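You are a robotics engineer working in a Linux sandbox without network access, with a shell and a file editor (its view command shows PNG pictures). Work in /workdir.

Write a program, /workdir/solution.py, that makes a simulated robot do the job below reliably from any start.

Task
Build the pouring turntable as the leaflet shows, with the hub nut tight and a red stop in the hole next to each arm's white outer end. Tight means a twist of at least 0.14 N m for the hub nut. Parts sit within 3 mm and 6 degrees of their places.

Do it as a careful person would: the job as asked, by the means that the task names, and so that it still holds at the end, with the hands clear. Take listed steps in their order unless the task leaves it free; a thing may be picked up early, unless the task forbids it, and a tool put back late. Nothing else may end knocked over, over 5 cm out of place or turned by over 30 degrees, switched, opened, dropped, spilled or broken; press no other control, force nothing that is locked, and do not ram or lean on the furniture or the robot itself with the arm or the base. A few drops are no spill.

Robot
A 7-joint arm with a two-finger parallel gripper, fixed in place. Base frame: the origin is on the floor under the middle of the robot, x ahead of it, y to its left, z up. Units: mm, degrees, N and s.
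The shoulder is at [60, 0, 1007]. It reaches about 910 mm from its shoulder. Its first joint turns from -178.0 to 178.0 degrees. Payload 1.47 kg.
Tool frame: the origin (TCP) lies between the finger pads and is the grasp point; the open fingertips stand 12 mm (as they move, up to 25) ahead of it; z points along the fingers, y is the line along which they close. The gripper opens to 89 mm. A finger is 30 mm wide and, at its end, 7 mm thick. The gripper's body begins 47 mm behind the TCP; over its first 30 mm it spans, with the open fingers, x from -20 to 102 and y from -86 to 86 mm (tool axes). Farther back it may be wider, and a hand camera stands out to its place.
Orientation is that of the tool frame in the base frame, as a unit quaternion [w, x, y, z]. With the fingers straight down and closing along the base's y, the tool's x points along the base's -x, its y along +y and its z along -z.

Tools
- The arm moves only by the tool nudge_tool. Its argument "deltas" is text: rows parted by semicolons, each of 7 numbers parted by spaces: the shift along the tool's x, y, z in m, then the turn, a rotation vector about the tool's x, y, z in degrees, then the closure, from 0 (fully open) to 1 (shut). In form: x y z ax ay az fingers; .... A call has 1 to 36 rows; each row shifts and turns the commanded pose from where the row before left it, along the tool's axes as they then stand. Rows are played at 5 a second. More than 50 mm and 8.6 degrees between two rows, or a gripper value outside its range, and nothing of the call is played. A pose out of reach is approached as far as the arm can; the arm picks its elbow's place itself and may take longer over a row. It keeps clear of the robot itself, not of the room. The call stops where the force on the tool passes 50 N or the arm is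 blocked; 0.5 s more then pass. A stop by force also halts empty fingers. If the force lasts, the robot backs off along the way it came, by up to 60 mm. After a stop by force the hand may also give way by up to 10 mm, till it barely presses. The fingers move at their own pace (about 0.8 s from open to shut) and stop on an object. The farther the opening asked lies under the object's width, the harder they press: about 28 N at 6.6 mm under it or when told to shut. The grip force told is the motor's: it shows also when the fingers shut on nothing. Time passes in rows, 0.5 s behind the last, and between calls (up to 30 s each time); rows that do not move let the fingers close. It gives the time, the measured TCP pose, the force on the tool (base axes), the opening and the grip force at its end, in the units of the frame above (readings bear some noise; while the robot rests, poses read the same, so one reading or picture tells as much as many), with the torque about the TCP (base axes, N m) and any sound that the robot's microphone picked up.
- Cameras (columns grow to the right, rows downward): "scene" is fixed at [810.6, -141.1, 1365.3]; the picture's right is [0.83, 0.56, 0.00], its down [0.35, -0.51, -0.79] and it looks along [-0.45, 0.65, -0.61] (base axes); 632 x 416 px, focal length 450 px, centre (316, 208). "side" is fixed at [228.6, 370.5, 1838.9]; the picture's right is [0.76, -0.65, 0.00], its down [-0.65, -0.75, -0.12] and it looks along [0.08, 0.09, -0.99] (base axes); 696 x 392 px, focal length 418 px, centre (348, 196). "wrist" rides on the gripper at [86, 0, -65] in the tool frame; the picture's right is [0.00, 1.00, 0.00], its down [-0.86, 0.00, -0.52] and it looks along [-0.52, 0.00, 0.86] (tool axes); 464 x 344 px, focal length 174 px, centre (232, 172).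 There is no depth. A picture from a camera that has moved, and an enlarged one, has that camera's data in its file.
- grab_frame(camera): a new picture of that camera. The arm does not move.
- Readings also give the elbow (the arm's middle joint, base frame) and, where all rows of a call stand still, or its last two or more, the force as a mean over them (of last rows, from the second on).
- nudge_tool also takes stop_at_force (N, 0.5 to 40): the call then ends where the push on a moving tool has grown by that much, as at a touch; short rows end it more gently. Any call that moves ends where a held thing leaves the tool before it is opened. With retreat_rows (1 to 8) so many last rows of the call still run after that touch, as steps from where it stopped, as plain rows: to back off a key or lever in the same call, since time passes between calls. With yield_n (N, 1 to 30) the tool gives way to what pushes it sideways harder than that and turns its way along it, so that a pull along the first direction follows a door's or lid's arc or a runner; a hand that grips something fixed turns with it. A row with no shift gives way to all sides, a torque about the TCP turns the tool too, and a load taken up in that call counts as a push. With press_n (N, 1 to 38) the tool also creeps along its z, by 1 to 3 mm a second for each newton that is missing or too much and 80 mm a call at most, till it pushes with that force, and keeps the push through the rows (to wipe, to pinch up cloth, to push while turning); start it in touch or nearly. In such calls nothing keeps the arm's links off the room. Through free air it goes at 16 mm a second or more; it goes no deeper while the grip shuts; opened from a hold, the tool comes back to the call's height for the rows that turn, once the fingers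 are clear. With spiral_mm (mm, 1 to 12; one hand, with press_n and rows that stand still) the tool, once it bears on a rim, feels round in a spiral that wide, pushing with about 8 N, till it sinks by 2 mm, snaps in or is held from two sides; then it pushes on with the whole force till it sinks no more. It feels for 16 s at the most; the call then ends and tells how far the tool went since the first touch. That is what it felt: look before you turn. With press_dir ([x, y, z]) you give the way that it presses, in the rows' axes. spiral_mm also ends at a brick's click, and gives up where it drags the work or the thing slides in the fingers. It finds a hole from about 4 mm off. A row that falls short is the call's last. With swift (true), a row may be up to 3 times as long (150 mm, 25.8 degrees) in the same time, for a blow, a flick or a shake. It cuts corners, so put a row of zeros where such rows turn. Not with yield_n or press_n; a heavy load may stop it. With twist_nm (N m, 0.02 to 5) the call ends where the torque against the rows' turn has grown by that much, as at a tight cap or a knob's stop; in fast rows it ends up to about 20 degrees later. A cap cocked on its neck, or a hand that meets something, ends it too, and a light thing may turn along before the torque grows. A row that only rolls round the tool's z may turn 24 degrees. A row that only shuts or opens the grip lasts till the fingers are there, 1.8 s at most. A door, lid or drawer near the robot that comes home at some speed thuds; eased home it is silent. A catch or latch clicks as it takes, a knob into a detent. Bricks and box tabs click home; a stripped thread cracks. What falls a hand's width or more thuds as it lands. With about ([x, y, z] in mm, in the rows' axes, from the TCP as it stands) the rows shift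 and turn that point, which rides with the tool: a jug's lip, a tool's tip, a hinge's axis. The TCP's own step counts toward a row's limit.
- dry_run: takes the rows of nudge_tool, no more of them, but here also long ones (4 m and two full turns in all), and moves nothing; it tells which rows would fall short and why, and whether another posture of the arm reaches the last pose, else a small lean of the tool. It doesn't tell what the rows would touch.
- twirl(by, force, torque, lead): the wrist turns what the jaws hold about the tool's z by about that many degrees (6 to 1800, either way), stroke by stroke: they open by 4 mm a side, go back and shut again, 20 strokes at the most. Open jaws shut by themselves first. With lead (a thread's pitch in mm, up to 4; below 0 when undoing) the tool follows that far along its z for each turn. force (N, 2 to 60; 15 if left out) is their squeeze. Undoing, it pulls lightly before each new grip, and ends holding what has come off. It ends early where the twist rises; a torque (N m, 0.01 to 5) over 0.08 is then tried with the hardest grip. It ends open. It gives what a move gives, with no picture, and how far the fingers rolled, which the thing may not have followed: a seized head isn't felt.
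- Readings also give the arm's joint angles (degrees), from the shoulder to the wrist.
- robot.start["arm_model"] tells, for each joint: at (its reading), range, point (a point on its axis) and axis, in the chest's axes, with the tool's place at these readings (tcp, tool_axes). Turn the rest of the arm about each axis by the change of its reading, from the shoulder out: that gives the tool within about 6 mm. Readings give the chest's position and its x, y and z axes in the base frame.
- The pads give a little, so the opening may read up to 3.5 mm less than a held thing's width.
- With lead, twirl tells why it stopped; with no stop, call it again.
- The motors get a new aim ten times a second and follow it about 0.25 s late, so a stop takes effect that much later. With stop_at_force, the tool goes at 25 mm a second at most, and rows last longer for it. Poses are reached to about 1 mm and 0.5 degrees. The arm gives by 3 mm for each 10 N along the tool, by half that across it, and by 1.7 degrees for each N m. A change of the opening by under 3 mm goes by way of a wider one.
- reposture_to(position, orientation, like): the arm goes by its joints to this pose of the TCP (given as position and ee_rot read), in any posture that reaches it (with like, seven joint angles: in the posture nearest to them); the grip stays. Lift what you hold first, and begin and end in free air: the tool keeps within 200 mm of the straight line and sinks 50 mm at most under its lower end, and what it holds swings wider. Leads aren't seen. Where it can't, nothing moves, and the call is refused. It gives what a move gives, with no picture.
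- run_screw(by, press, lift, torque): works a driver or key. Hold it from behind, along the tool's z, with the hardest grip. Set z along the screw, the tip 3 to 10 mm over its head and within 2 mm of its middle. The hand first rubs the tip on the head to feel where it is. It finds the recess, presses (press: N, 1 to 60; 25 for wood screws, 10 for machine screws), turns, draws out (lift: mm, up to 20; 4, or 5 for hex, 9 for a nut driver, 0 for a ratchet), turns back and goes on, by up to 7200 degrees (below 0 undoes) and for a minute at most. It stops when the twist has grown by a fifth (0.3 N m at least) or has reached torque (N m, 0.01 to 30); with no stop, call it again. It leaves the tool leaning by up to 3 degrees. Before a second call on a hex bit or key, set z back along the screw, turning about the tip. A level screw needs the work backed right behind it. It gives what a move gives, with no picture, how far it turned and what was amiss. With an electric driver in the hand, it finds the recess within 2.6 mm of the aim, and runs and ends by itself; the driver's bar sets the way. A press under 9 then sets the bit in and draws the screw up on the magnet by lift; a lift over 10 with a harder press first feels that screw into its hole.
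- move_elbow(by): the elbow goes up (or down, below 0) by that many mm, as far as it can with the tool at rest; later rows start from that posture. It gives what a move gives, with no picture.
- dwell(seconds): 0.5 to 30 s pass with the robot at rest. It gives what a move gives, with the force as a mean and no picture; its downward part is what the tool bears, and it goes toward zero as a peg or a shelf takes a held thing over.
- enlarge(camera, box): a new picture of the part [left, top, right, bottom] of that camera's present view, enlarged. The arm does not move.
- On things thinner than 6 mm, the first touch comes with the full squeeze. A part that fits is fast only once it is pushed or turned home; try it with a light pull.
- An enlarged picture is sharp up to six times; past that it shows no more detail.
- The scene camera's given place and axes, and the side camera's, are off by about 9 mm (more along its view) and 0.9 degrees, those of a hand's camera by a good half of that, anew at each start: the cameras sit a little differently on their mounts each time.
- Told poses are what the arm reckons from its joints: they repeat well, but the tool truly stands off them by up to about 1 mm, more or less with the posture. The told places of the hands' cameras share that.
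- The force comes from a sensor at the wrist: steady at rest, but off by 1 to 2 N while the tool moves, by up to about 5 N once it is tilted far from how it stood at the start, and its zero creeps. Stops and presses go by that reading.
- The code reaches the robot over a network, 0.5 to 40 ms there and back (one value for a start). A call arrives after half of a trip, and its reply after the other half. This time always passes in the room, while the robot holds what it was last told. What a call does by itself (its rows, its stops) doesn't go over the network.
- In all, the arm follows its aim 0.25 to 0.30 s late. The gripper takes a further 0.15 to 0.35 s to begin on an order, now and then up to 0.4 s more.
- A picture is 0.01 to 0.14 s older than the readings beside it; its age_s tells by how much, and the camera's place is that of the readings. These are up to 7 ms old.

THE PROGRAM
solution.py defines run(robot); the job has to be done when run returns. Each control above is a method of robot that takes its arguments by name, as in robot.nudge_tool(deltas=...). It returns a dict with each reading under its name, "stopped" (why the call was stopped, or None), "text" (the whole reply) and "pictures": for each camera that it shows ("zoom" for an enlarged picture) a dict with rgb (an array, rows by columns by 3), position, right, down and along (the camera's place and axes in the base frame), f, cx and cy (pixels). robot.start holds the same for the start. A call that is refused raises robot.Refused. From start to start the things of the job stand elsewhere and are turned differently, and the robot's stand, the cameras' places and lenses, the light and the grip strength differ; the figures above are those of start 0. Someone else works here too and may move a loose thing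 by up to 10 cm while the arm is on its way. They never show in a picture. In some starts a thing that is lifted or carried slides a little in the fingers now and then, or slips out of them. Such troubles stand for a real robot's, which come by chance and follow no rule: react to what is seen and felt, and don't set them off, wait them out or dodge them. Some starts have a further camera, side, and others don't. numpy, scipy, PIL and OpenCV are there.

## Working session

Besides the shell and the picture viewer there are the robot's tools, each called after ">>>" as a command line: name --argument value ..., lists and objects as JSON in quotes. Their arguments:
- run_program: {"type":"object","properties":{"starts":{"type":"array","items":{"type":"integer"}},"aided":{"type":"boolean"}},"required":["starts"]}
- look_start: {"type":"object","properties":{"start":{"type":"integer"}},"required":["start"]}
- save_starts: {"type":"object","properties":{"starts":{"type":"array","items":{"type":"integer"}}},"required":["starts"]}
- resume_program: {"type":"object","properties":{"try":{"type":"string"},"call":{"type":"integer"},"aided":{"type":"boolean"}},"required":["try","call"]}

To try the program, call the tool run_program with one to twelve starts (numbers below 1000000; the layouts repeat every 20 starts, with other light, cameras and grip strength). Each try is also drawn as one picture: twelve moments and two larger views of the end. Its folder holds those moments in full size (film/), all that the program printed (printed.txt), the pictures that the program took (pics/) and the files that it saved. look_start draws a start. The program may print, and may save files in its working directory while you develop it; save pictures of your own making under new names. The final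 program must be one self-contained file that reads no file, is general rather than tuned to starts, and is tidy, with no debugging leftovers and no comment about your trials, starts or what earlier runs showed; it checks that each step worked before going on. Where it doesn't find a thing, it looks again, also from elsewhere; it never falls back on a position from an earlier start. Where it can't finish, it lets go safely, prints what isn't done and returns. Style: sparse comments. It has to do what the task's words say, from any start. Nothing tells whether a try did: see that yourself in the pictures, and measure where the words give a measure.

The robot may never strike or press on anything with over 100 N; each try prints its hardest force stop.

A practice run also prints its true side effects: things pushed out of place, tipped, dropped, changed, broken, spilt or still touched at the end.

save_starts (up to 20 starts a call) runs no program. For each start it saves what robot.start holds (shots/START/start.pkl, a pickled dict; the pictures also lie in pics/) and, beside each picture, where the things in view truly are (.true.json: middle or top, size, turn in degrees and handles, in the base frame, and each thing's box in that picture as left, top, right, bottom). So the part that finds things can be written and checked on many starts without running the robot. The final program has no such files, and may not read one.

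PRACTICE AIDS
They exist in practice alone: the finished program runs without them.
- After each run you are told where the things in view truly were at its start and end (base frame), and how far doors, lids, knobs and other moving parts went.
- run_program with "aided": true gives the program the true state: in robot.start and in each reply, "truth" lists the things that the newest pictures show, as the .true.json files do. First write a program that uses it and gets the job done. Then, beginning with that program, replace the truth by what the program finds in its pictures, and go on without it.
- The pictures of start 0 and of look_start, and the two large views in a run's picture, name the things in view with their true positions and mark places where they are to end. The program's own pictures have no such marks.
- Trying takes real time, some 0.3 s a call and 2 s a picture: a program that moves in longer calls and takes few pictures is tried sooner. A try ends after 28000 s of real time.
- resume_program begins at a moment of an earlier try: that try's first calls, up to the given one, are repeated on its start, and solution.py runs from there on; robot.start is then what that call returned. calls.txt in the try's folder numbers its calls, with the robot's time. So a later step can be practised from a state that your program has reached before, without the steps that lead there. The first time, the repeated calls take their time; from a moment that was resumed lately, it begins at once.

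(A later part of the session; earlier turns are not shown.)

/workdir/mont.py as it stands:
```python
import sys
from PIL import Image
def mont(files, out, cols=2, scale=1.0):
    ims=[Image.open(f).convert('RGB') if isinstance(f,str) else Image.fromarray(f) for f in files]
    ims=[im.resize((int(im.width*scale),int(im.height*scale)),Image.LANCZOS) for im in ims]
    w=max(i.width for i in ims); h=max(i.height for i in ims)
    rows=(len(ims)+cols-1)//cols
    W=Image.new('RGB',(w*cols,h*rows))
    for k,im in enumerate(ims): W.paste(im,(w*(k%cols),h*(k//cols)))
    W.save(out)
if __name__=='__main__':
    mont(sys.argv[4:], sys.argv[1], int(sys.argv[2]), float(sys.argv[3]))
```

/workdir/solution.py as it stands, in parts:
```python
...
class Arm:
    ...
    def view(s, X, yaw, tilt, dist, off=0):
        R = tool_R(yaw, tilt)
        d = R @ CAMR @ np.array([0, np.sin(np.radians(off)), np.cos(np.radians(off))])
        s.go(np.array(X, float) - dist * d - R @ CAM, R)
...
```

View /tmp/a.png

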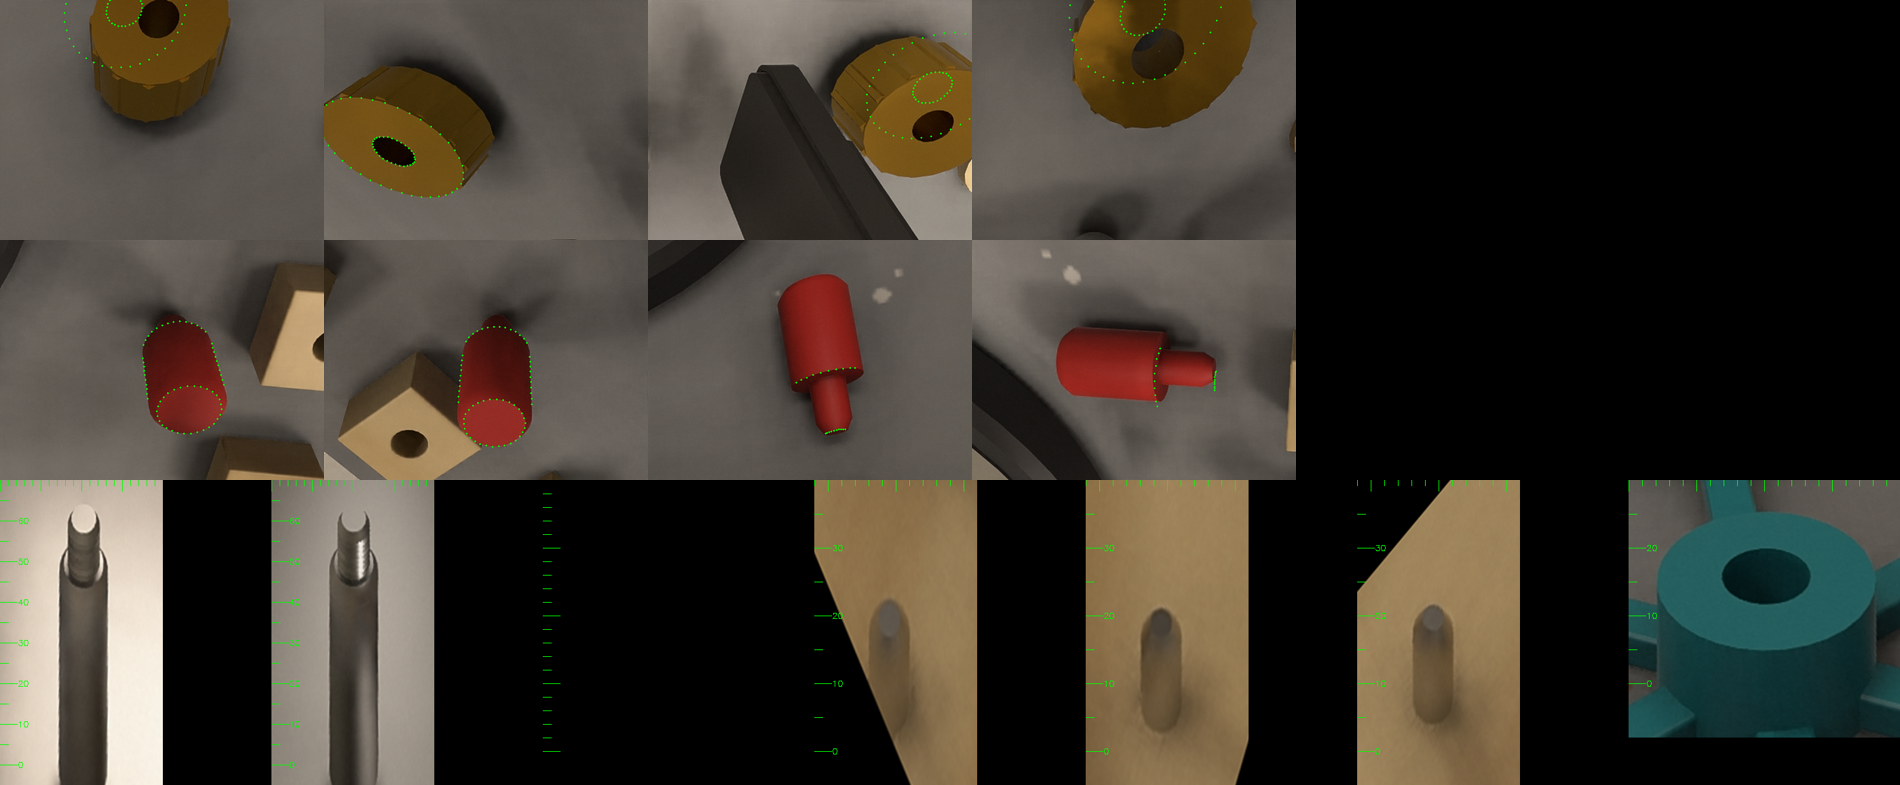

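```bash
cd /workdir/dev && cat > p0_head.py <<'EOF'
"""Builds the pouring turntable, guided by the wrist camera. Units: mm, degrees, N."""
import cv2
import numpy as np
from scipy.ndimage import gaussian_filter1d
from scipy.spatial.transform import Rotation

X, Y, Z = np.eye(3)


class Trouble(Exception):
    """A step did not work out."""


def unit(v):
    return v / np.maximum(np.linalg.norm(v, axis=-1, keepdims=True), 1e-9)


def norm(v):
    return float(np.linalg.norm(v))


def rot(degrees):
    return cv2.Rodrigues(np.radians(np.asarray(degrees, float)))[0]


def rotvec(R):
    return Rotation.from_matrix(R).as_rotvec(degrees=True)


def heading(v):
    return float(np.degrees(np.arctan2(v[1], v[0])))


def level(yaw):
    return rot(yaw * Z)[:, 0]


def wrap(angle, period=360):
    return (angle + period / 2) % period - period / 2


def between(a, b):
    return float(np.degrees(np.arctan2(norm(np.cross(a, b)), a @ b)))


def swing(a, b):
    """The shortest turn that takes direction a to b."""
    axis = np.cross(a, b)
    if norm(axis) < 1e-9:
        axis = np.cross(a, X if abs(a[0]) < 0.9 else Y)
    return rot(unit(axis) * between(a, b))


class Pose:
    def __init__(self, p, R=np.eye(3)):
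        self.p, self.R = np.array(p, float), R

    def __matmul__(self, other):
        return Pose(self(other.p), self.R @ other.R)

    def __call__(self, points):
        return points @ self.R.T + self.p

    def __add__(self, shift):
        return Pose(self.p + shift, self.R)

    @property
    def inv(self):
        return Pose(-self.R.T @ self.p, self.R.T)

    @property
    def axis(self):
        return self.R[:, 2]


EOF
cat > p1_arm.py <<'EOF'
# ---------------------------------------------------------------- the arm

SHOULDER = np.array([60.0, 0.0, 1007.0])
UPPER_ARM, FOREARM, FOREARM_BEND, WRIST_SIDE, WRIST_BACK = 297.7, 351.2, 12.75, 76.0, 247.0
STRETCH = 641.0
MAX_OPENING = 89.0
CAMERA = Pose([86.3, 0.0, -64.8], np.array([[0, -0.856, -0.517], [1, 0, 0], [0, -0.517, 0.856]]))


def bearing(p):
    return heading(p - SHOULDER)


def tool_turn(yaw, tilt=0.0):
    """Fingers down with the camera towards yaw, then tilted to point that way."""
    return rot(yaw * Z) @ rot(-tilt * Y) @ np.diag([1.0, -1.0, -1.0])


def fingertip(opening):
    return np.sqrt(55 ** 2 - (opening / 2 - 9) ** 2) - 30.0


def posture(tool):
    """Shoulder-to-wrist distance and the last three joint angles, with the elbow up."""
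    z, back = tool.axis, tool.p - WRIST_BACK * tool.axis - SHOULDER
    fore = unit(back)
    for _ in range(5):
        side = unit(fore - (fore @ z) * z)
        wrist = back - WRIST_SIDE * side
        reach, out = norm(wrist), unit(wrist * [1, 1, 0])
        bend = np.arccos(np.clip((FOREARM ** 2 + reach ** 2 - UPPER_ARM ** 2) / (2 * FOREARM * reach), -1, 1))
        pitch = np.arcsin(wrist[2] / reach) - bend - np.radians(FOREARM_BEND)
        fore = np.cos(pitch) * out + np.sin(pitch) * Z
    under = np.sin(pitch) * out - np.cos(pitch) * Z
    roll = heading([z @ under, z @ np.cross(fore, under)])
    return reach, roll, between(fore, z), -heading(side @ tool.R)


def strain(tool):
    """0 for an easy pose, 1 and more for one that the arm should not be asked for."""
    reach, roll, bend, twist = posture(tool)
    return max(0, (reach - STRETCH + 20) / 20, (abs(roll) - 60) / 45, (35 - bend) / 20,
               (bend - 120) / 35, (abs(twist) - 120) / 50)


def pulled_in(tool):
    for _ in range(4):
        excess = posture(tool)[0] - STRETCH
        if excess > 0:
            tool = tool + -(excess + 0.5) * level(bearing(tool.p))
    return tool


class Arm:
    """Keeps the commanded pose (aim) beside the measured one (tool)."""

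    def __init__(self, robot):
        self.robot, self.closure = robot, 0.0
        self.read(robot.start)
        self.aim = self.tool

    def read(self, reply):
        w, x, y, z = reply["ee_rot"]
        self.tool = Pose(reply["position"], Rotation.from_quat([x, y, z, w]).as_matrix())
        self.force = np.array(reply["contact_force"], float)
        self.opening, self.joints = reply["opening"], reply["joint angles"]
        self.reply = reply
        return reply

    def play(self, poses, rest=0, **options):
        """Plays one row for each pose and tells why that was cut short, if it was."""
        poses = list(poses)
        poses += [poses[-1] if poses else self.aim] * rest
        while poses:
            part, poses = [self.aim] + poses[:36], poses[36:]
            rows = []
            for step in (a.inv @ b for a, b in zip(part, part[1:])):
                rows.append(" ".join("%.6f" % v for v in (*step.p / 1000, *rotvec(step.R), self.closure)))
            stopped = self.read(self.robot.nudge_tool(deltas=";".join(rows), **options))["stopped"]
            self.aim = part[-1]
            if stopped or "press_n" in options:
                self.aim = self.tool
                return stopped
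        off = self.aim.inv @ self.tool
        if norm(self.force) < 6 and (norm(off.p) > 2.5 or norm(rotvec(off.R)) > 1.2):
            self.aim = self.tool
        return None

    def line(self, goal, step=45.0, start=None):
        start = start or self.aim
        turn = rotvec(start.R.T @ goal.R)
        n = int(max(norm(goal.p - start.p) / step, norm(turn) / 8)) + 1
        return [Pose(start.p + (goal.p - start.p) * t, start.R @ rot(turn * t)) for t in np.arange(1, n + 1) / n]

    def move(self, goal, step=45.0, rest=1, **options):
        return self.play(self.line(goal, step), rest, **options)

    def sweep(self, start, goal):
        """Rows from start to goal that turn the hand the way its last joint allows."""
        def parts(pose):
            lean = swing(-Z, pose.axis)
            return rotvec(lean), wrap(heading((lean.T @ pose.R)[:, 0]) - bearing(pose.p))

        (lean0, yaw0), (lean1, yaw1) = parts(start), parts(goal)
        yaw0 = wrap(yaw0 + self.joints[6]) - self.joints[6]
        twist = posture(goal)[3]
        yaw1 = wrap(yaw1 + twist) - twist
        for n in range(1, 80):
            poses = [start]
            for t in np.arange(1, n) / n:
                p = start.p + (goal.p - start.p) * t
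                yaw = bearing(p) + yaw0 + (yaw1 - yaw0) * t
                poses.append(pulled_in(Pose(p, rot(lean0 + (lean1 - lean0) * t) @ tool_turn(yaw))))
            poses.append(goal)
            steps = [a.inv @ b for a, b in zip(poses, poses[1:])]
            if abs(yaw1 - yaw0) < 20 * n and all(norm(s.p) < 49 and norm(rotvec(s.R)) < 8.5 for s in steps):
                return poses[1:]
        raise Trouble("no way to a pose")

    def travel(self, goal, height):
        """Up to height, across, and down to goal."""
        def raised(pose):
            return pulled_in(pose + max(0, height - pose.p[2]) * Z)

        up, over = raised(self.aim), raised(goal)
        poses = self.line(up) if norm(up.p - self.aim.p) > 0.01 else []
        poses += self.sweep(up, over)
        if norm(goal.p - over.p) > 0.01:
            poses += self.line(goal, start=over)
        stopped = self.play(poses, rest=2)
        if not stopped and (norm(self.tool.p - goal.p) > 2.5 or norm(rotvec(self.tool.R.T @ goal.R)) > 1.2):
            stopped = self.move(goal, rest=2)
        return stopped

    def set_opening(self, opening):
        self.closure = float(np.clip(1 - opening / MAX_OPENING, 0, 1))

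    def grip(self, opening):
        self.set_opening(opening)
        self.play([], rest=2)


EOF
cat > p2_view.py <<'EOF'
# ---------------------------------------------------------------- pictures

class Camera:
    """The wrist camera, with what has been learnt of its mount and colour cast."""

    def __init__(self, robot, arm):
        self.robot, self.arm = robot, arm
        self.mount, self.gain = Pose([0, 0, 0]), np.ones(3, np.float32)
        first = robot.start["pictures"]["wrist"]
        self.f, self.size = first["f"], np.array(first["rgb"].shape[1::-1], float)

    def take(self, target=None, radius=0.0):
        """A picture; with a target, enlarged to so many mm round it."""
        if target is None:
            return View(self, self.robot.grab_frame(camera="wrist")["pictures"]["wrist"])
        q = (self.arm.tool @ CAMERA @ self.mount).inv(target)
        half = self.size / 2 * np.clip(2 * self.f * radius * norm(q) / q[2] ** 2 / self.size[1], 1 / 6, 1)
        mid = np.clip(self.size / 2 + self.f * q[:2] / q[2], half, self.size - half)
        box = [int(round(v)) for v in (*(mid - half), *(mid + half))]
        return View(self, self.robot.enlarge(camera="wrist", box=box)["pictures"]["zoom"])


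class View:
    def __init__(self, camera, picture):
        self.camera, self.opening = camera, camera.arm.opening
        self.rgb = picture["rgb"].astype(np.float32)
        u, _, vt = np.linalg.svd(np.column_stack([picture[k] for k in ("right", "down", "along")]))
        self.told = Pose(picture["position"], u @ vt)
        self.tool = self.told @ CAMERA.inv
        self.f, self.centre = picture["f"], np.array([picture["cx"], picture["cy"]]) - 0.5

    @property
    def pose(self):
        return self.told @ self.camera.mount

    def pixels(self, points, pose=None):
        q = (pose or self.pose).inv(points)
        return self.centre + self.f * q[..., :2] / np.maximum(q[..., 2:], 1.0)

    def ray(self, pixel):
        return unit(self.pose.R @ np.append((pixel - self.centre) / self.f, 1))

    def at_height(self, point, z):
        """Where the line of sight through a point meets the height z."""
        eye = self.pose.p
        return eye + (point - eye) * (z - eye[2]) / (point[2] - eye[2])

    def inside(self, uv, margin=3):
        return ((uv > margin) & (uv < np.array(self.rgb.shape[1::-1]) - 1 - margin)).all(-1)

    def sample(self, uv, image=None):
        uv = uv.astype(np.float32)
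        return cv2.remap(self.rgb if image is None else image, uv[..., 0], uv[..., 1], cv2.INTER_LINEAR,
                         borderMode=cv2.BORDER_REPLICATE)


EOF
cat > e3.py <<'EOF'
import pickle, time
from scipy.optimize import least_squares
def log(*a):
    with open("log.txt", "a") as f: print(*a, file=f)
class Spy:
    def __init__(s, robot): s.r=robot; s.start=robot.start; s.Refused=robot.Refused; s.calls=[]
    def __getattr__(s, name):
        def call(**kw):
            t=time.time(); rep=getattr(s.r,name)(**kw); s.calls.append((name,kw,rep))
            log(name, "%.1f"%(time.time()-t), rep.get('clock'), rep.get('position'), rep.get('joint angles'), rep.get('stopped'))
            return rep
        return call

def look_pose(target, yaw, tilt, distance):
    R = tool_turn(yaw, tilt)
    return Pose(target - distance * R @ CAMERA.axis - R @ CAMERA.p, R)

def find_base(view):
    eye = view.pose.p
    best=(-9,None)
    for z in (762,):
        g = np.arange(-600, 600, 2.0)
        P = np.stack(np.broadcast_arrays(eye[0] + g[None], eye[1] + g[:, None], z), -1)
        uv = view.pixels(P)
        L = np.log(view.sample(uv).mean(2) + 10)
        r = np.hypot(*np.mgrid[-55:56, -55:56]) * 2
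        def ring(a, b):
            k = ((r >= a) & (r < b)).astype(np.float32)
            return cv2.filter2D(L, -1, k / k.sum())
        s = np.minimum(ring(74, 81), ring(96, 104)) - ring(85, 91)
        s[~view.inside(uv)] = -9
        i = np.unravel_index(s.argmax(), s.shape)
        log("base", s.max(), P[i])
    return P[i]

def run(robot):
    robot = Spy(robot)
    arm = Arm(robot); cam = Camera(robot, arm)
    sc = robot.start["pictures"]["scene"]
    aim = sc["position"] + sc["along"] * (741 - sc["position"][2]) / sc["along"][2]
    az = bearing(aim); log("aim", aim, az)
    arm.travel(Pose((SHOULDER + 470 * level(az)) * [1, 1, 0] + 1100 * Z, tool_turn(az, 31)), 1000)
    B = find_base(cam.take())
    cam.take(B, 110)
    az = bearing(B)
    for u in (-330, 0, 330):
        for v in (40, -130):
            cam.take(B + u * level(az - 90) + v * level(az), 150)
    for yaw, tilt, d in ((95, 0, 240), (0, 22, 260), (-95, 0, 240)):
        goal = pulled_in(look_pose(B, az + yaw, tilt, d))
        log(np.round(posture(goal), 1))
        arm.travel(goal, 900)
        cam.take(B, 105)
        cam.take()
    if sc["position"][2] < 1200:
        for yaw, w in ((0, 89), (0, 25), (90, 25), (90, 89)):
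            arm.set_opening(w)
            arm.travel(Pose([400, 300, 950], tool_turn(yaw)), 900)
            cam.take()
            q = np.array([400, 300, 1050]) - sc["position"]
            u, v = (sc["cx"] + sc["f"] * q @ sc["right"] / (q @ sc["along"]), sc["cy"] + sc["f"] * q @ sc["down"] / (q @ sc["along"]))
            robot.enlarge(camera="scene", box=[int(u - 160), max(0,int(v - 105)), int(u + 160), int(v + 105)])
        for w in (0, 30):
            arm.set_opening(w)
            arm.travel(Pose(B - 50 * level(az) + 40 * Z, tool_turn(az)), 900)
            arm.move(arm.aim + -25 * Z, step=1.5, stop_at_force=3); log(arm.reply["text"])
            arm.play([], rest=3); log(arm.reply["text"])
    pickle.dump((robot.start, robot.calls), open("calls.pkl", "wb"))
EOF
cat p0_head.py p1_arm.py p2_view.py e3.py > ../solution.py; cd ..; python3 - <<'EOF'
from solution import *
for p,y,t,q in [([330,400,1100],50,31,[3.8,42.6,3.4]),([410.5,599.7,914.2],50,0,[-16.3, 82.0, 15.3]),([350.3,594.5,914.2],140,0,[-25.7, 75.9, -64.0]),([378.9,543.8,924.7],-100,0,[2.0, 69.1, 158.5]),([423.5,533.1,1004.4],140,20,[-7.6, 81.0, -80.9])]:
    print(np.round(posture(Pose(p,tool_turn(y,t))),1),q)
EOF
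```

```text
[394.4  -5.5  42.4  10.2] [3.8, 42.6, 3.4]
[637.5   0.   81.4   9.7] [-16.3, 82.0, 15.3]
[605.6  -0.   72.7 -76. ] [-25.7, 75.9, -64.0]
[578.4   0.   69.1 159.6] [2.0, 69.1, 158.5]
[611.9  20.2  82.7 -94.3] [-7.6, 81.0, -80.9]
```

>>> run_program --starts '[13,6,8]' --aided true

```text
start 13: the program ran to its end; ended at 38 s after 36 calls; force stops 0; side effects: sp base is still touched; picture: runs/005_start13/film.png
truly, at the start (base frame, mm): ball cage middle [617.0, 369.0, 749.0], turned -5.0 degrees; steel ball middle [393.0, 198.0, 739.0], turned -137.0 degrees; steel ball middle [548.0, 209.0, 750.0], turned -47.0 degrees; steel ball middle [570.0, 95.0, 750.0], turned 92.0 degrees; steel ball middle [538.0, 134.0, 750.0], turned 69.0 degrees; steel ball middle [648.0, 209.0, 750.0], turned -157.0 degrees; steel ball middle [426.0, 297.0, 750.0], turned 126.0 degrees; turntable platter middle [233.0, 707.0, 756.0], turned -45.0 degrees; turntable arm middle [-23.0, 684.0, 748.0], turned 39.0 degrees; canvas stop middle [277.0, 570.0, 758.0], turned -51.0 degrees; turntable arm middle [83.0, 596.0, 748.0], turned -137.0 degrees; canvas stop middle [242.0, 412.0, 760.0], turned -45.0 degrees; turntable arm middle [135.0, 565.0, 748.0], turned 45.0 degrees; canvas stop middle [286.0, 409.0, 758.0], turned 59.0 degrees; turntable arm middle [176.0, 524.0, 748.0], turned 45.0 degrees; canvas stop middle [292.0, 322.0, 758.0], turned -41.0 degrees
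truly, at the end (base frame, mm): ball cage middle [617.0, 369.0, 749.0], turned -5.0 degrees; steel ball middle [393.0, 198.0, 739.0], turned -137.0 degrees; steel ball middle [548.0, 209.0, 750.0], turned -47.0 degrees; steel ball middle [570.0, 95.0, 750.0], turned 92.0 degrees; steel ball middle [538.0, 134.0, 750.0], turned 69.0 degrees; steel ball middle [648.0, 209.0, 750.0], turned -157.0 degrees; steel ball middle [426.0, 297.0, 750.0], turned 126.0 degrees; turntable platter middle [233.0, 707.0, 756.0], turned -45.0 degrees; turntable arm middle [-23.0, 684.0, 748.0], turned 39.0 degrees; canvas stop middle [277.0, 570.0, 758.0], turned -51.0 degrees; turntable arm middle [83.0, 596.0, 748.0], turned -137.0 degrees; canvas stop middle [242.0, 412.0, 760.0], turned -45.0 degrees; turntable arm middle [135.0, 565.0, 748.0], turned 45.0 degrees; canvas stop middle [286.0, 409.0, 758.0], turned 59.0 degrees; turntable arm middle [176.0, 524.0, 748.0], turned 45.0 degrees; canvas stop middle [292.0, 322.0, 758.0], turned -41.0 degrees

start 6: the program ran to its end; ended at 15 s after 18 calls; force stops 0; side effects: none; picture: runs/005_start6/film.png
truly, at the start (base frame, mm): ball cage middle [713.0, 427.0, 749.0], turned -69.0 degrees; steel ball middle [691.0, 273.0, 750.0], turned -101.0 degrees; steel ball middle [428.0, 426.0, 750.0], turned 149.0 degrees; steel ball middle [681.0, 162.0, 750.0], turned -111.0 degrees; steel ball middle [400.0, 320.0, 739.0], turned -4.0 degrees; steel ball middle [738.0, 243.0, 750.0], turned -89.0 degrees; steel ball middle [502.0, 289.0, 750.0], turned -136.0 degrees; turntable platter middle [328.0, 765.0, 756.0], turned -46.0 degrees; turntable arm middle [159.0, 682.0, 748.0], turned 45.0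 degrees; canvas stop middle [267.0, 461.0, 747.0], turned -12.0 degrees; turntable arm middle [200.0, 641.0, 748.0], turned 45.0 degrees; canvas stop middle [365.0, 419.0, 758.0], turned -114.0 degrees; turntable arm middle [241.0, 600.0, 748.0], turned 45.0 degrees; canvas stop middle [343.0, 375.0, 747.0], turned -33.0 degrees; turntable arm middle [282.0, 559.0, 748.0], turned 45.0 degrees; canvas stop middle [426.0, 369.0, 760.0], turned -45.0 degrees
truly, at the end (base frame, mm): ball cage middle [713.0, 427.0, 749.0], turned -69.0 degrees; steel ball middle [691.0, 273.0, 750.0], turned -101.0 degrees; steel ball middle [428.0, 426.0, 750.0], turned 149.0 degrees; steel ball middle [681.0, 162.0, 750.0], turned -111.0 degrees; steel ball middle [400.0, 320.0, 739.0], turned -4.0 degrees; steel ball middle [738.0, 243.0, 750.0], turned -89.0 degrees; steel ball middle [502.0, 289.0, 750.0], turned -136.0 degrees; turntable platter middle [328.0, 765.0, 756.0], turned -46.0 degrees; turntable arm middle [159.0, 682.0, 748.0], turned 45.0 degrees; canvas stop middle [267.0, 461.0, 747.0], turned -12.0 degrees; turntable arm middle [200.0, 641.0, 748.0], turned 45.0 degrees; canvas stop middle [365.0, 419.0, 758.0], turned -114.0 degrees; turntable arm middle [241.0, 600.0, 748.0], turned 45.0 degrees; canvas stop middle [343.0, 375.0, 747.0], turned -33.0 degrees; turntable arm middle [282.0, 559.0, 748.0], turned 45.0 degrees; canvas stop middle [426.0, 369.0, 760.0], turned -45.0 degrees

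start 8: the program ran to its end; ended at 15 s after 18 calls; force stops 0; side effects: none; picture: runs/005_start8/film.png
truly, at the start (base frame, mm): ball cage middle [795.0, 342.0, 749.0], turned -34.0 degrees; steel ball middle [522.0, 316.0, 750.0], turned -159.0 degrees; steel ball middle [604.0, 109.0, 739.0], turned 176.0 degrees; steel ball middle [699.0, 163.0, 750.0], turned 9.0 degrees; steel ball middle [583.0, 381.0, 750.0], turned -61.0 degrees; steel ball middle [696.0, 229.0, 750.0], turned 103.0 degrees; steel ball middle [708.0, 419.0, 750.0], turned 138.0 degrees; turntable platter middle [339.0, 743.0, 756.0], turned -45.0 degrees; turntable arm middle [104.0, 722.0, 748.0], turned 19.0 degrees; canvas stop middle [355.0, 554.0, 758.0], turned 137.0 degrees; turntable arm middle [200.0, 641.0, 748.0], turned 45.0 degrees; canvas stop middle [341.0, 501.0, 758.0], turned 60.0 degrees; turntable arm middle [241.0, 600.0, 748.0], turned 45.0 degrees; canvas stop middle [367.0, 375.0, 747.0], turned -62.0 degrees; turntable arm middle [282.0, 559.0, 748.0], turned 45.0 degrees; canvas stop middle [426.0, 369.0, 760.0], turned -45.0 degrees
truly, at the end (base frame, mm): ball cage middle [795.0, 342.0, 749.0], turned -34.0 degrees; steel ball middle [522.0, 316.0, 750.0], turned -159.0 degrees; steel ball middle [604.0, 109.0, 739.0], turned 176.0 degrees; steel ball middle [699.0, 163.0, 750.0], turned 9.0 degrees; steel ball middle [583.0, 381.0, 750.0], turned -61.0 degrees; steel ball middle [696.0, 229.0, 750.0], turned 103.0 degrees; steel ball middle [708.0, 419.0, 750.0], turned 138.0 degrees; turntable platter middle [339.0, 743.0, 756.0], turned -45.0 degrees; turntable arm middle [104.0, 722.0, 748.0], turned 19.0 degrees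; canvas stop middle [355.0, 554.0, 758.0], turned 137.0 degrees; turntable arm middle [200.0, 641.0, 748.0], turned 45.0 degrees; canvas stop middle [341.0, 501.0, 758.0], turned 60.0 degrees; turntable arm middle [241.0, 600.0, 748.0], turned 45.0 degrees; canvas stop middle [367.0, 375.0, 747.0], turned -62.0 degrees; turntable arm middle [282.0, 559.0, 748.0], turned 45.0 degrees; canvas stop middle [426.0, 369.0, 760.0], turned -45.0 degrees
```

```bash
cd /workdir; ls -l --time-style=full-iso runs/*/log.txt | cut -c30-; grep -v -e ^chest -e ^elbow -e ^joint -e ^ee_rot -e ^ft_t -e ^clock -e ^enl -e ^grab runs/*start13/log.txt | cut -c1-150
```

```text
1 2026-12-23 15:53:33.155764072 +0000 runs/004_start0/log.txt
5 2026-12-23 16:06:01.036338585 +0000 runs/005_start13/log.txt
0 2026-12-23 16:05:25.186031680 +0000 runs/005_start6/log.txt
6 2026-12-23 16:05:25.106031677 +0000 runs/005_start8/log.txt
aim [381.01174022 677.4817652  741.        ] 64.64696373708652
nudge_tool 3.8 4.2 [260.9, 425.0, 1100.5] [72.9, -24.6, -7.1, 130.8, -4.9, 42.4, 3.5] None
base 0.42120695 [388.1 490.1 762. ]
[531.2   0.   61.  -91.3]
nudge_tool 3.3 7.8 [354.9, 508.5, 903.0] [71.3, 26.6, -14.0, 92.9, 7.1, 61.6, -95.6] None
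[429.4  -0.   28.    0. ]
nudge_tool 3.6 11.2 [379.6, 477.8, 927.0] [85.0, 10.6, -29.3, 120.6, 10.0, 28.1, -6.9] None
[531.2   0.   61.   91.3]
nudge_tool 6.6 14.6 [417.3, 466.8, 903.0] [86.6, 32.7, -43.0, 92.4, 23.9, 64.5, 76.6] None
nudge_tool 3.4 16.6 [399.5, 300.3, 950.1] [88.3, -3.0, -46.1, 122.2, -2.8, 59.8, 43.7] None
nudge_tool 3.4 19.0 [399.6, 300.4, 950.1] [88.3, -3.0, -46.1, 122.2, -2.8, 59.9, 43.7] None
nudge_tool 2.4 22.3 [399.4, 300.4, 950.2] [86.6, -3.0, -44.5, 122.3, -2.4, 59.8, -46.7] None
nudge_tool 1.5 24.3 [399.4, 300.4, 950.2] [86.6, -3.0, -44.5, 122.3, -2.4, 59.8, -46.7] None
nudge_tool 1.8 26.9 [360.6, 448.5, 802.2] [87.4, 30.6, -34.2, 110.6, 23.9, 45.9, -16.3] None
nudge_tool 4.2 30.2 [360.1, 448.3, 784.7] [86.3, 32.5, -32.7, 110.9, 25.2, 43.9, -17.1] stopped in row 14: the force on the tool changed by as much as
position: [360.1, 448.3, 784.7]
contact_force: [-0.1, -0.5, 0.2]
opening: 0.0
finger_force: 21.1
stopped in row 14: the force on the tool changed by as much as was asked; the commanded pose now lies on the row's line, as far along as the tool got
nudge_tool 4.2 31.3 [360.2, 448.4, 784.7] [86.3, 32.5, -32.7, 110.9, 25.2, 43.8, -17.1] None
position: [360.2, 448.4, 784.7]
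contact_force: [-0.3, -0.4, -0.4]
mean force: [-0.17, -0.36, -0.02]
opening: 0.0
finger_force: 20.8
nudge_tool 2.9 33.6 [360.0, 448.8, 801.1] [86.6, 30.3, -33.0, 110.8, 22.6, 45.3, -15.0] None
nudge_tool 3.5 36.7 [360.4, 448.5, 785.1] [85.5, 32.1, -31.6, 111.0, 23.7, 43.5, -15.8] stopped in row 13: the force on the tool changed by as much as
position: [360.4, 448.5, 785.1]
contact_force: [-0.4, 0.2, -0.3]
opening: 30.0
finger_force: 0.1
stopped in row 13: the force on the tool changed by as much as was asked; the commanded pose now lies on the row's line, as far along as the tool got
nudge_tool 3.1 37.9 [360.5, 448.6, 785.1] [85.5, 32.1, -31.7, 111.0, 23.7, 43.4, -15.8] None
position: [360.5, 448.6, 785.1]
contact_force: [-0.4, 0.2, -0.5]
mean force: [-0.32, 0.25, -0.4]
opening: 30.0
finger_force: 0.2
```

```bash
cd /workdir; cat > dev/replay.py <<'EOF'
import pickle, types, sys, numpy as np
sys.path.insert(0,'/workdir')
np.set_printoptions(precision=2, suppress=True, linewidth=200)
def load(run, S):
    """Views of a saved try, with the truth beside them."""
    start, calls = pickle.load(open(f'/workdir/runs/{run}/calls.pkl','rb'))
    robot = types.SimpleNamespace(start=start)
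    arm = S.Arm(robot); cam = S.Camera(robot, arm)
    views=[]
    for k,(name,kw,rep) in enumerate(calls):
        if 'position' in rep: arm.read(rep)
        for pic in rep.get('pictures',{}).values():
            v=S.View(cam,pic); v.call=k+1; v.kw=kw; v.truth=rep.get('truth'); v.read=arm.tool; views.append(v)
    return start, calls, cam, views
EOF
cat > dev/t.py <<'EOF'
from replay import *
import solution as S, cv2
from mont import mont
start,calls,cam,V=load('005_start13',S)
G=[v for v in V if v.kw['camera']=='scene']
out=[]
for v,ax in zip(G,(0,0,1,1)):
    if v is G[1]: continue
    s=3
    a,z=np.meshgrid(np.arange(-110,130,1/s),np.arange(-230,50,1/s))
    P=np.zeros(a.shape+(3,)); P[...,ax]=a; P[...,2]=z
    im=v.sample(v.pixels(v.read(P))).clip(0,255)
    im=(255*(im/255)**0.6).astype(np.uint8)
    for k in range(-220,50,20):
        cv2.line(im,(0,(k+230)*s),(240*s,(k+230)*s),(0,200,0),1); cv2.putText(im,str(k),(2,(k+230)*s-2),0,0.4,(255,255,0))
    for k in range(-100,130,20):
        cv2.line(im,((k+110)*s,0),((k+110)*s,280*s),(0,200,0),1); cv2.putText(im,str(k),((k+110)*s+2,270*s),0,0.4,(255,255,0))
    out.append(im)
mont(out,'/tmp/a.png',3,0.85)
EOF
cd dev; python3 t.py
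```

```text
(no output)
```

View /tmp/a.png

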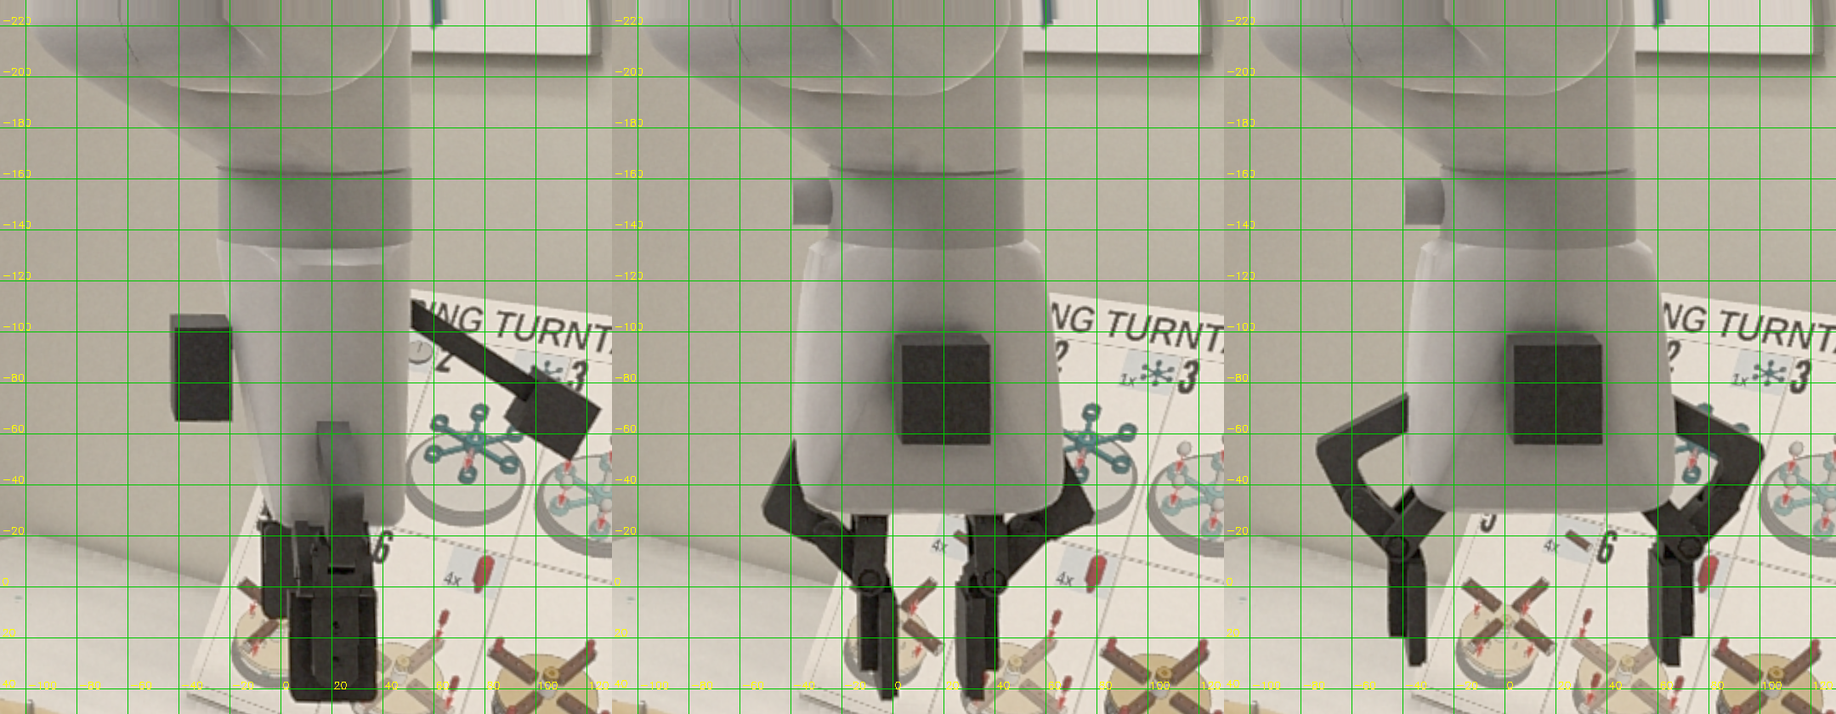

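```bash
cd /workdir/dev && cat > p3_fit.py <<'EOF'
# ---------------------------------------------------------------- outlines and their fit
# An outline is rows of (point, tangent, tone). The tone is the colour step that is expected from
# the tangent's right to its left; zeros take any edge.

ANY, BRIGHT = np.zeros(3), np.ones(3) / np.sqrt(3)


def circle(centre, radius, n, tone=ANY):
    a = np.arange(n) * 2 * np.pi / n
    out = np.column_stack([np.cos(a), np.sin(a), 0 * a])
    return np.hstack([centre + radius * out, np.cross(Z, out), np.tile(tone, (n, 1))])


def segment(a, b, n, tone=ANY):
    a, b = np.array(a, float), np.array(b, float)
    t = (np.arange(n)[:, None] + 0.5) / n
    return np.hstack([a + t * (b - a), np.tile([*unit(b - a), *tone], (n, 1))])


def moved(outline, pose):
    return np.hstack([pose(outline[:, :3]), outline[:, 3:6] @ pose.R.T, outline[:, 6:]])


def silhouette(profile, eye, tone):
    """The outer contour of a turned body; profile is (radius, z) from bottom to top."""
    radii, heights = np.array(profile, float).T
    corners = np.array([(0, heights[0]), *profile, (0, heights[-1])], float)
    normals = unit(np.diff(corners, axis=0)[:, ::-1] * [1, -1])
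    rows = []
    for k, (r, z) in enumerate(profile):
        ring = circle(z * Z, r, int(12 + 4 * r), tone)
        out, sight = np.cross(ring[:, 3:6], Z), eye - ring[:, :3]
        below, above = (((n[0] * out + n[1] * Z) * sight).sum(1) > 0 for n in normals[k:k + 2])
        ring[below, 3:6] *= -1
        rows.append(ring[below != above])
        nr, nz = normals[k + 1]
        cos = (r - nz * (eye[2] - z) / nr) / (np.hypot(*eye[:2]) + 1e-6) if nr > 0.1 else 2
        if abs(cos) < 1:
            for sign in (1, -1):
                out = level(heading(eye) + sign * np.degrees(np.arccos(cos)))
                a, b = (c[0] * out + c[1] * Z for c in corners[k + 1:k + 3][::sign])
                rows.append(segment(a, b, int(norm(np.cross(b - a, unit(eye - a))) / 1.2) + 1, tone))
    rows = np.vstack(rows)
    ray = rows[:, None, :3] + np.arange(-36, 37, 1.5)[:, None] * unit(eye - rows[:, :3])[:, None]
    body = np.interp(ray[..., 2], heights + 1e-3 * np.arange(len(radii)), radii, left=0, right=0)
    return rows[(np.hypot(ray[..., 0], ray[..., 1]) > body - 0.2).all(1)]


def hand_boxes(opening):
    """The hand as boxes (low corner, high corner) in the tool frame, with y mirrored."""
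    w, tip = opening / 2, fingertip(opening)
    return np.array([
        [[-15.5, w, tip - 11], [15.5, w + 7, tip]],
        [[-15.5, w, tip - 38], [15.5, w + 13, tip - 11]],
        [[-19, max(0, w - 10), -47], [19, w + 18, tip - 38]],
        [[-8, w, -47], [8, w + 32, tip - 44]],
        [[-8, w, -80], [8, w + 52, tip - 58]],
        [[-30, 0, -100], [30, 54, -47]],
        [[-58, 0, -125], [-30, 20, -82]],
        [[73, 0, -104], [113, 22, -67]],
        [[-40, 0, -290], [75, 54, -100]]])


def unhidden(view, points):
    """Which points lie in the picture and not behind a finger."""
    eye, ends = view.tool.inv(view.pose.p), view.tool.inv(points)
    seen = view.inside(view.pixels(points))
    for side in ([1, 1, 1], [1, -1, 1]):
        for low, high in hand_boxes(view.opening)[:6]:
            t = (np.array([low - [1, 0.3, 1], high + 1])[:, None] - eye * side) / ((ends - eye) * side + 1e-9)
            seen &= t.min(0).max(1) > np.minimum(t.max(0).min(1), 1)
    return seen


def edge_steps(view, outline, span):
    """The strength of the edge across each outline point, at offsets of up to span pixels."""
    uv = view.pixels(outline[:, :3])
    along = unit(view.pixels(outline[:, :3] + 0.1 * outline[:, 3:6]) - uv)
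    across = along[:, ::-1] * [1, -1]
    offsets = np.arange(-round(span) - 2, round(span) + 2.1, 0.5)
    strip = uv[:, None] + offsets[:, None] * across[:, None]
    colours = sum(view.sample(strip + k * along[:, None]) for k in (-1.5, 0, 1.5)) / 3
    step = 2 * gaussian_filter1d(colours, 1.5, axis=1, order=1)
    tone = outline[:, None, 6:]
    return uv, across, offsets, np.where(tone.any(2), (step * tone).sum(2), np.linalg.norm(step, axis=2))


def find_edges(view, outline, span):
    """For each outline point the nearby edge: its pixel, its normal and a weight."""
    uv, across, offsets, step = edge_steps(view, outline, span)
    peak = (step >= np.roll(step, 1, 1)) & (step >= np.roll(step, -1, 1)) & (abs(offsets) <= span)
    k = np.argmax(peak * np.sqrt(step.clip(0)) * np.exp(-0.5 * (offsets / span) ** 2), 1).clip(1, len(offsets) - 2)
    a, b, c = (step[np.arange(len(k)), k + d] for d in (-1, 0, 1))
    offset = offsets[k] + (0.25 * (a - c) / np.minimum(a - 2 * b + c, -1e-6)).clip(-0.5, 0.5)
    weight = peak[np.arange(len(k)), k] * np.clip((b - 1.2) / 3, 0, 1)
    return uv + offset[:, None] * across, across, weight


def solve(misfit, x, weight, scale, stiffness, mean=0.0):
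    """Robust least squares with a Gaussian prior; edge errors count as partly shared."""
    r = misfit(x)
    J = np.column_stack([(misfit(x + d) - r) / 0.01 for d in 0.01 * np.eye(len(x))])
    step = np.zeros(len(x))
    for _ in range(5):
        w = weight / (1 + ((r + J @ step) / scale) ** 2)
        w *= 300 / max(w.sum(), 30) / max(1.0, scale)
        step = -np.linalg.solve((J.T * w) @ J + np.diag(stiffness), (J.T * w) @ r + stiffness * (x - mean))
    return x + step


def fit(kind, guess, views, slack, spans=(4, 2.5, 1.5, 0.8, 0.5)):
    """The pose near guess that matches the pictures, and the share of the outline that does.

    slack is how far the guess may be off: x, y, z in the base frame, then about the part's axes."""
    def pose_at(x):
        return Pose(guess.p + x[:3], guess.R @ rot(x[3:]))

    x, share = np.zeros(6), 0.0
    for span in spans:
        pose, found = pose_at(x), []
        for view in views:
            outline = kind.outline(pose.inv(view.pose.p))
            outline = outline[unhidden(view, pose(outline[:, :3]))]
            pixels = max(2.0, span * view.f / norm(view.pose.p - pose.p))
            if len(outline) > 8:
                found.append((view, outline[:, :3], *find_edges(view, moved(outline, pose), pixels)))
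        if not found:
            return guess, 0.0

        def misfit(x):
            at = pose_at(x)
            return np.concatenate([((v.pixels(at(p)) - uv) * n).sum(1) for v, p, uv, n, _ in found])

        weight = np.concatenate([f[-1] for f in found])
        x = solve(misfit, x, weight, pixels / 4, 1 / np.square(slack))
        share = float((weight * (abs(misfit(x)) < max(0.6, pixels / 3))).sum() / max(len(weight), 40))
    return pose_at(x), share


def calibrate(camera, views, base):
    """Finds the camera's true mount, and the base, from views of the base's plate."""
    def place(x):
        camera.mount = Pose(x[3:6], rot(x[6:]))
        return circle(base + x[:3], PLATE_RADIUS, 120, BRIGHT)

    x = np.zeros(9)
    for span in (16, 10, 6, 4, 3, 3):
        outline = place(x)
        found = [find_edges(view, outline, span) for view in views]
        weight = np.concatenate([f[2] * unhidden(v, outline[:, :3]) for v, f in zip(views, found)])

        def misfit(x):
            points = place(x)[:, :3]
            return np.concatenate([((v.pixels(points) - uv) * n).sum(1) for v, (uv, n, _) in zip(views, found)])

        x = solve(misfit, x, weight, span / 4, 1 / np.square([50, 50, 50, 8, 8, 8, 1, 1, 1]))
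    return base + x[:3], float((weight * (abs(misfit(x)) < 1.5)).sum() / weight.sum())

PLATE_RADIUS=84.0

EOF
cat p0_head.py p1_arm.py p2_view.py p3_fit.py > S.py; cat > t.py <<'EOF'
from replay import *
import S, cv2, re, time
class Base:
    def outline(s,eye): return S.circle(0*S.Z,84,120,S.BRIGHT)
for run in ('005_start13','005_start6','005_start8'):
    start,calls,cam,V=load(run,S)
    B=np.array([float(t) for t in re.search(r'base \S+ \[(.*)\]',open(f'../runs/{run}/log.txt').read()).group(1).split()])
    C=[V[i] for i in (1,8,10,12)]
    t=time.time()
    b,sh=S.calibrate(cam,C,B)
    print(run,B,b,sh,cam.mount.p,S.rotvec(cam.mount.R),time.time()-t)
    for v in C:
        p,s=S.fit(Base(),S.Pose(b),[v],[9,9,9,2,2,.01]); print('   ',p.p-b,S.rotvec(p.R),s, v.tool.p-v.read.p)
EOF
python3 t.py
```

```text
005_start13 [388.1 490.1 762. ] [386.53 488.92 761.89] 1.0 [-1.71  1.72 -5.46] [-0.29 -0.04 -0.58] 0.03474712371826172
    [-0.09 -0.03  0.4 ] [-0.08  0.02 -0.  ] 1.0 [-0.21  0.55  1.02]
    [ 0.11  0.15 -0.03] [-0.39  0.11 -0.  ] 1.0 [-0.54  0.84  0.7 ]
    [ 0.08  0.12 -0.05] [-0.21  0.23  0.  ] 1.0 [-0.42  0.73  0.7 ]
    [-0.05  0.   -0.11] [-0.03 -0.08  0.  ] 1.0 [-0.66  0.78  0.82]
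005_start6 [493.8 526.3 762. ] [495.31 522.9  762.49] 1.0 [ 1.62 -0.55 -3.03] [-0.64  0.11  0.56] 0.03173828125
    [-0.24 -0.44  0.82] [ 0.37  0.21 -0.  ] 1.0 [ 0.08 -0.68  0.9 ]
    [-0.02 -0.03 -0.09] [-0.01 -0.    0.  ] 0.9812287861313037 [-0.21 -0.69  0.63]
    [ 0.22 -0.04  0.19] [ 0.15  0.23 -0.  ] 1.0 [ 0.3  -0.62  0.91]
    [-0.11  0.05 -0.16] [ 0.11 -0.13  0.  ] 1.0 [-0.15 -0.64  0.58]
005_start8 [489.3 519.4 762. ] [494.62 524.28 761.39] 1.0 [ 0.56 -4.55  1.55] [ 0.15  0.2  -0.32] 0.033270835876464844
    [-0.07 -0.03 -0.  ] [ 0.03 -0.17 -0.  ] 1.0 [0.21 0.92 0.61]
    [ 0.02 -0.01 -0.01] [ 0.03  0.05 -0.  ] 1.0 [0.26 0.98 0.73]
    [ 0.04  0.08 -0.09] [-0.15  0.06  0.  ] 1.0 [0.27 0.97 1.03]
    [ 0.03 -0.02  0.12] [-0.06 -0.   -0.  ] 1.0 [0.18 0.78 0.96]
```

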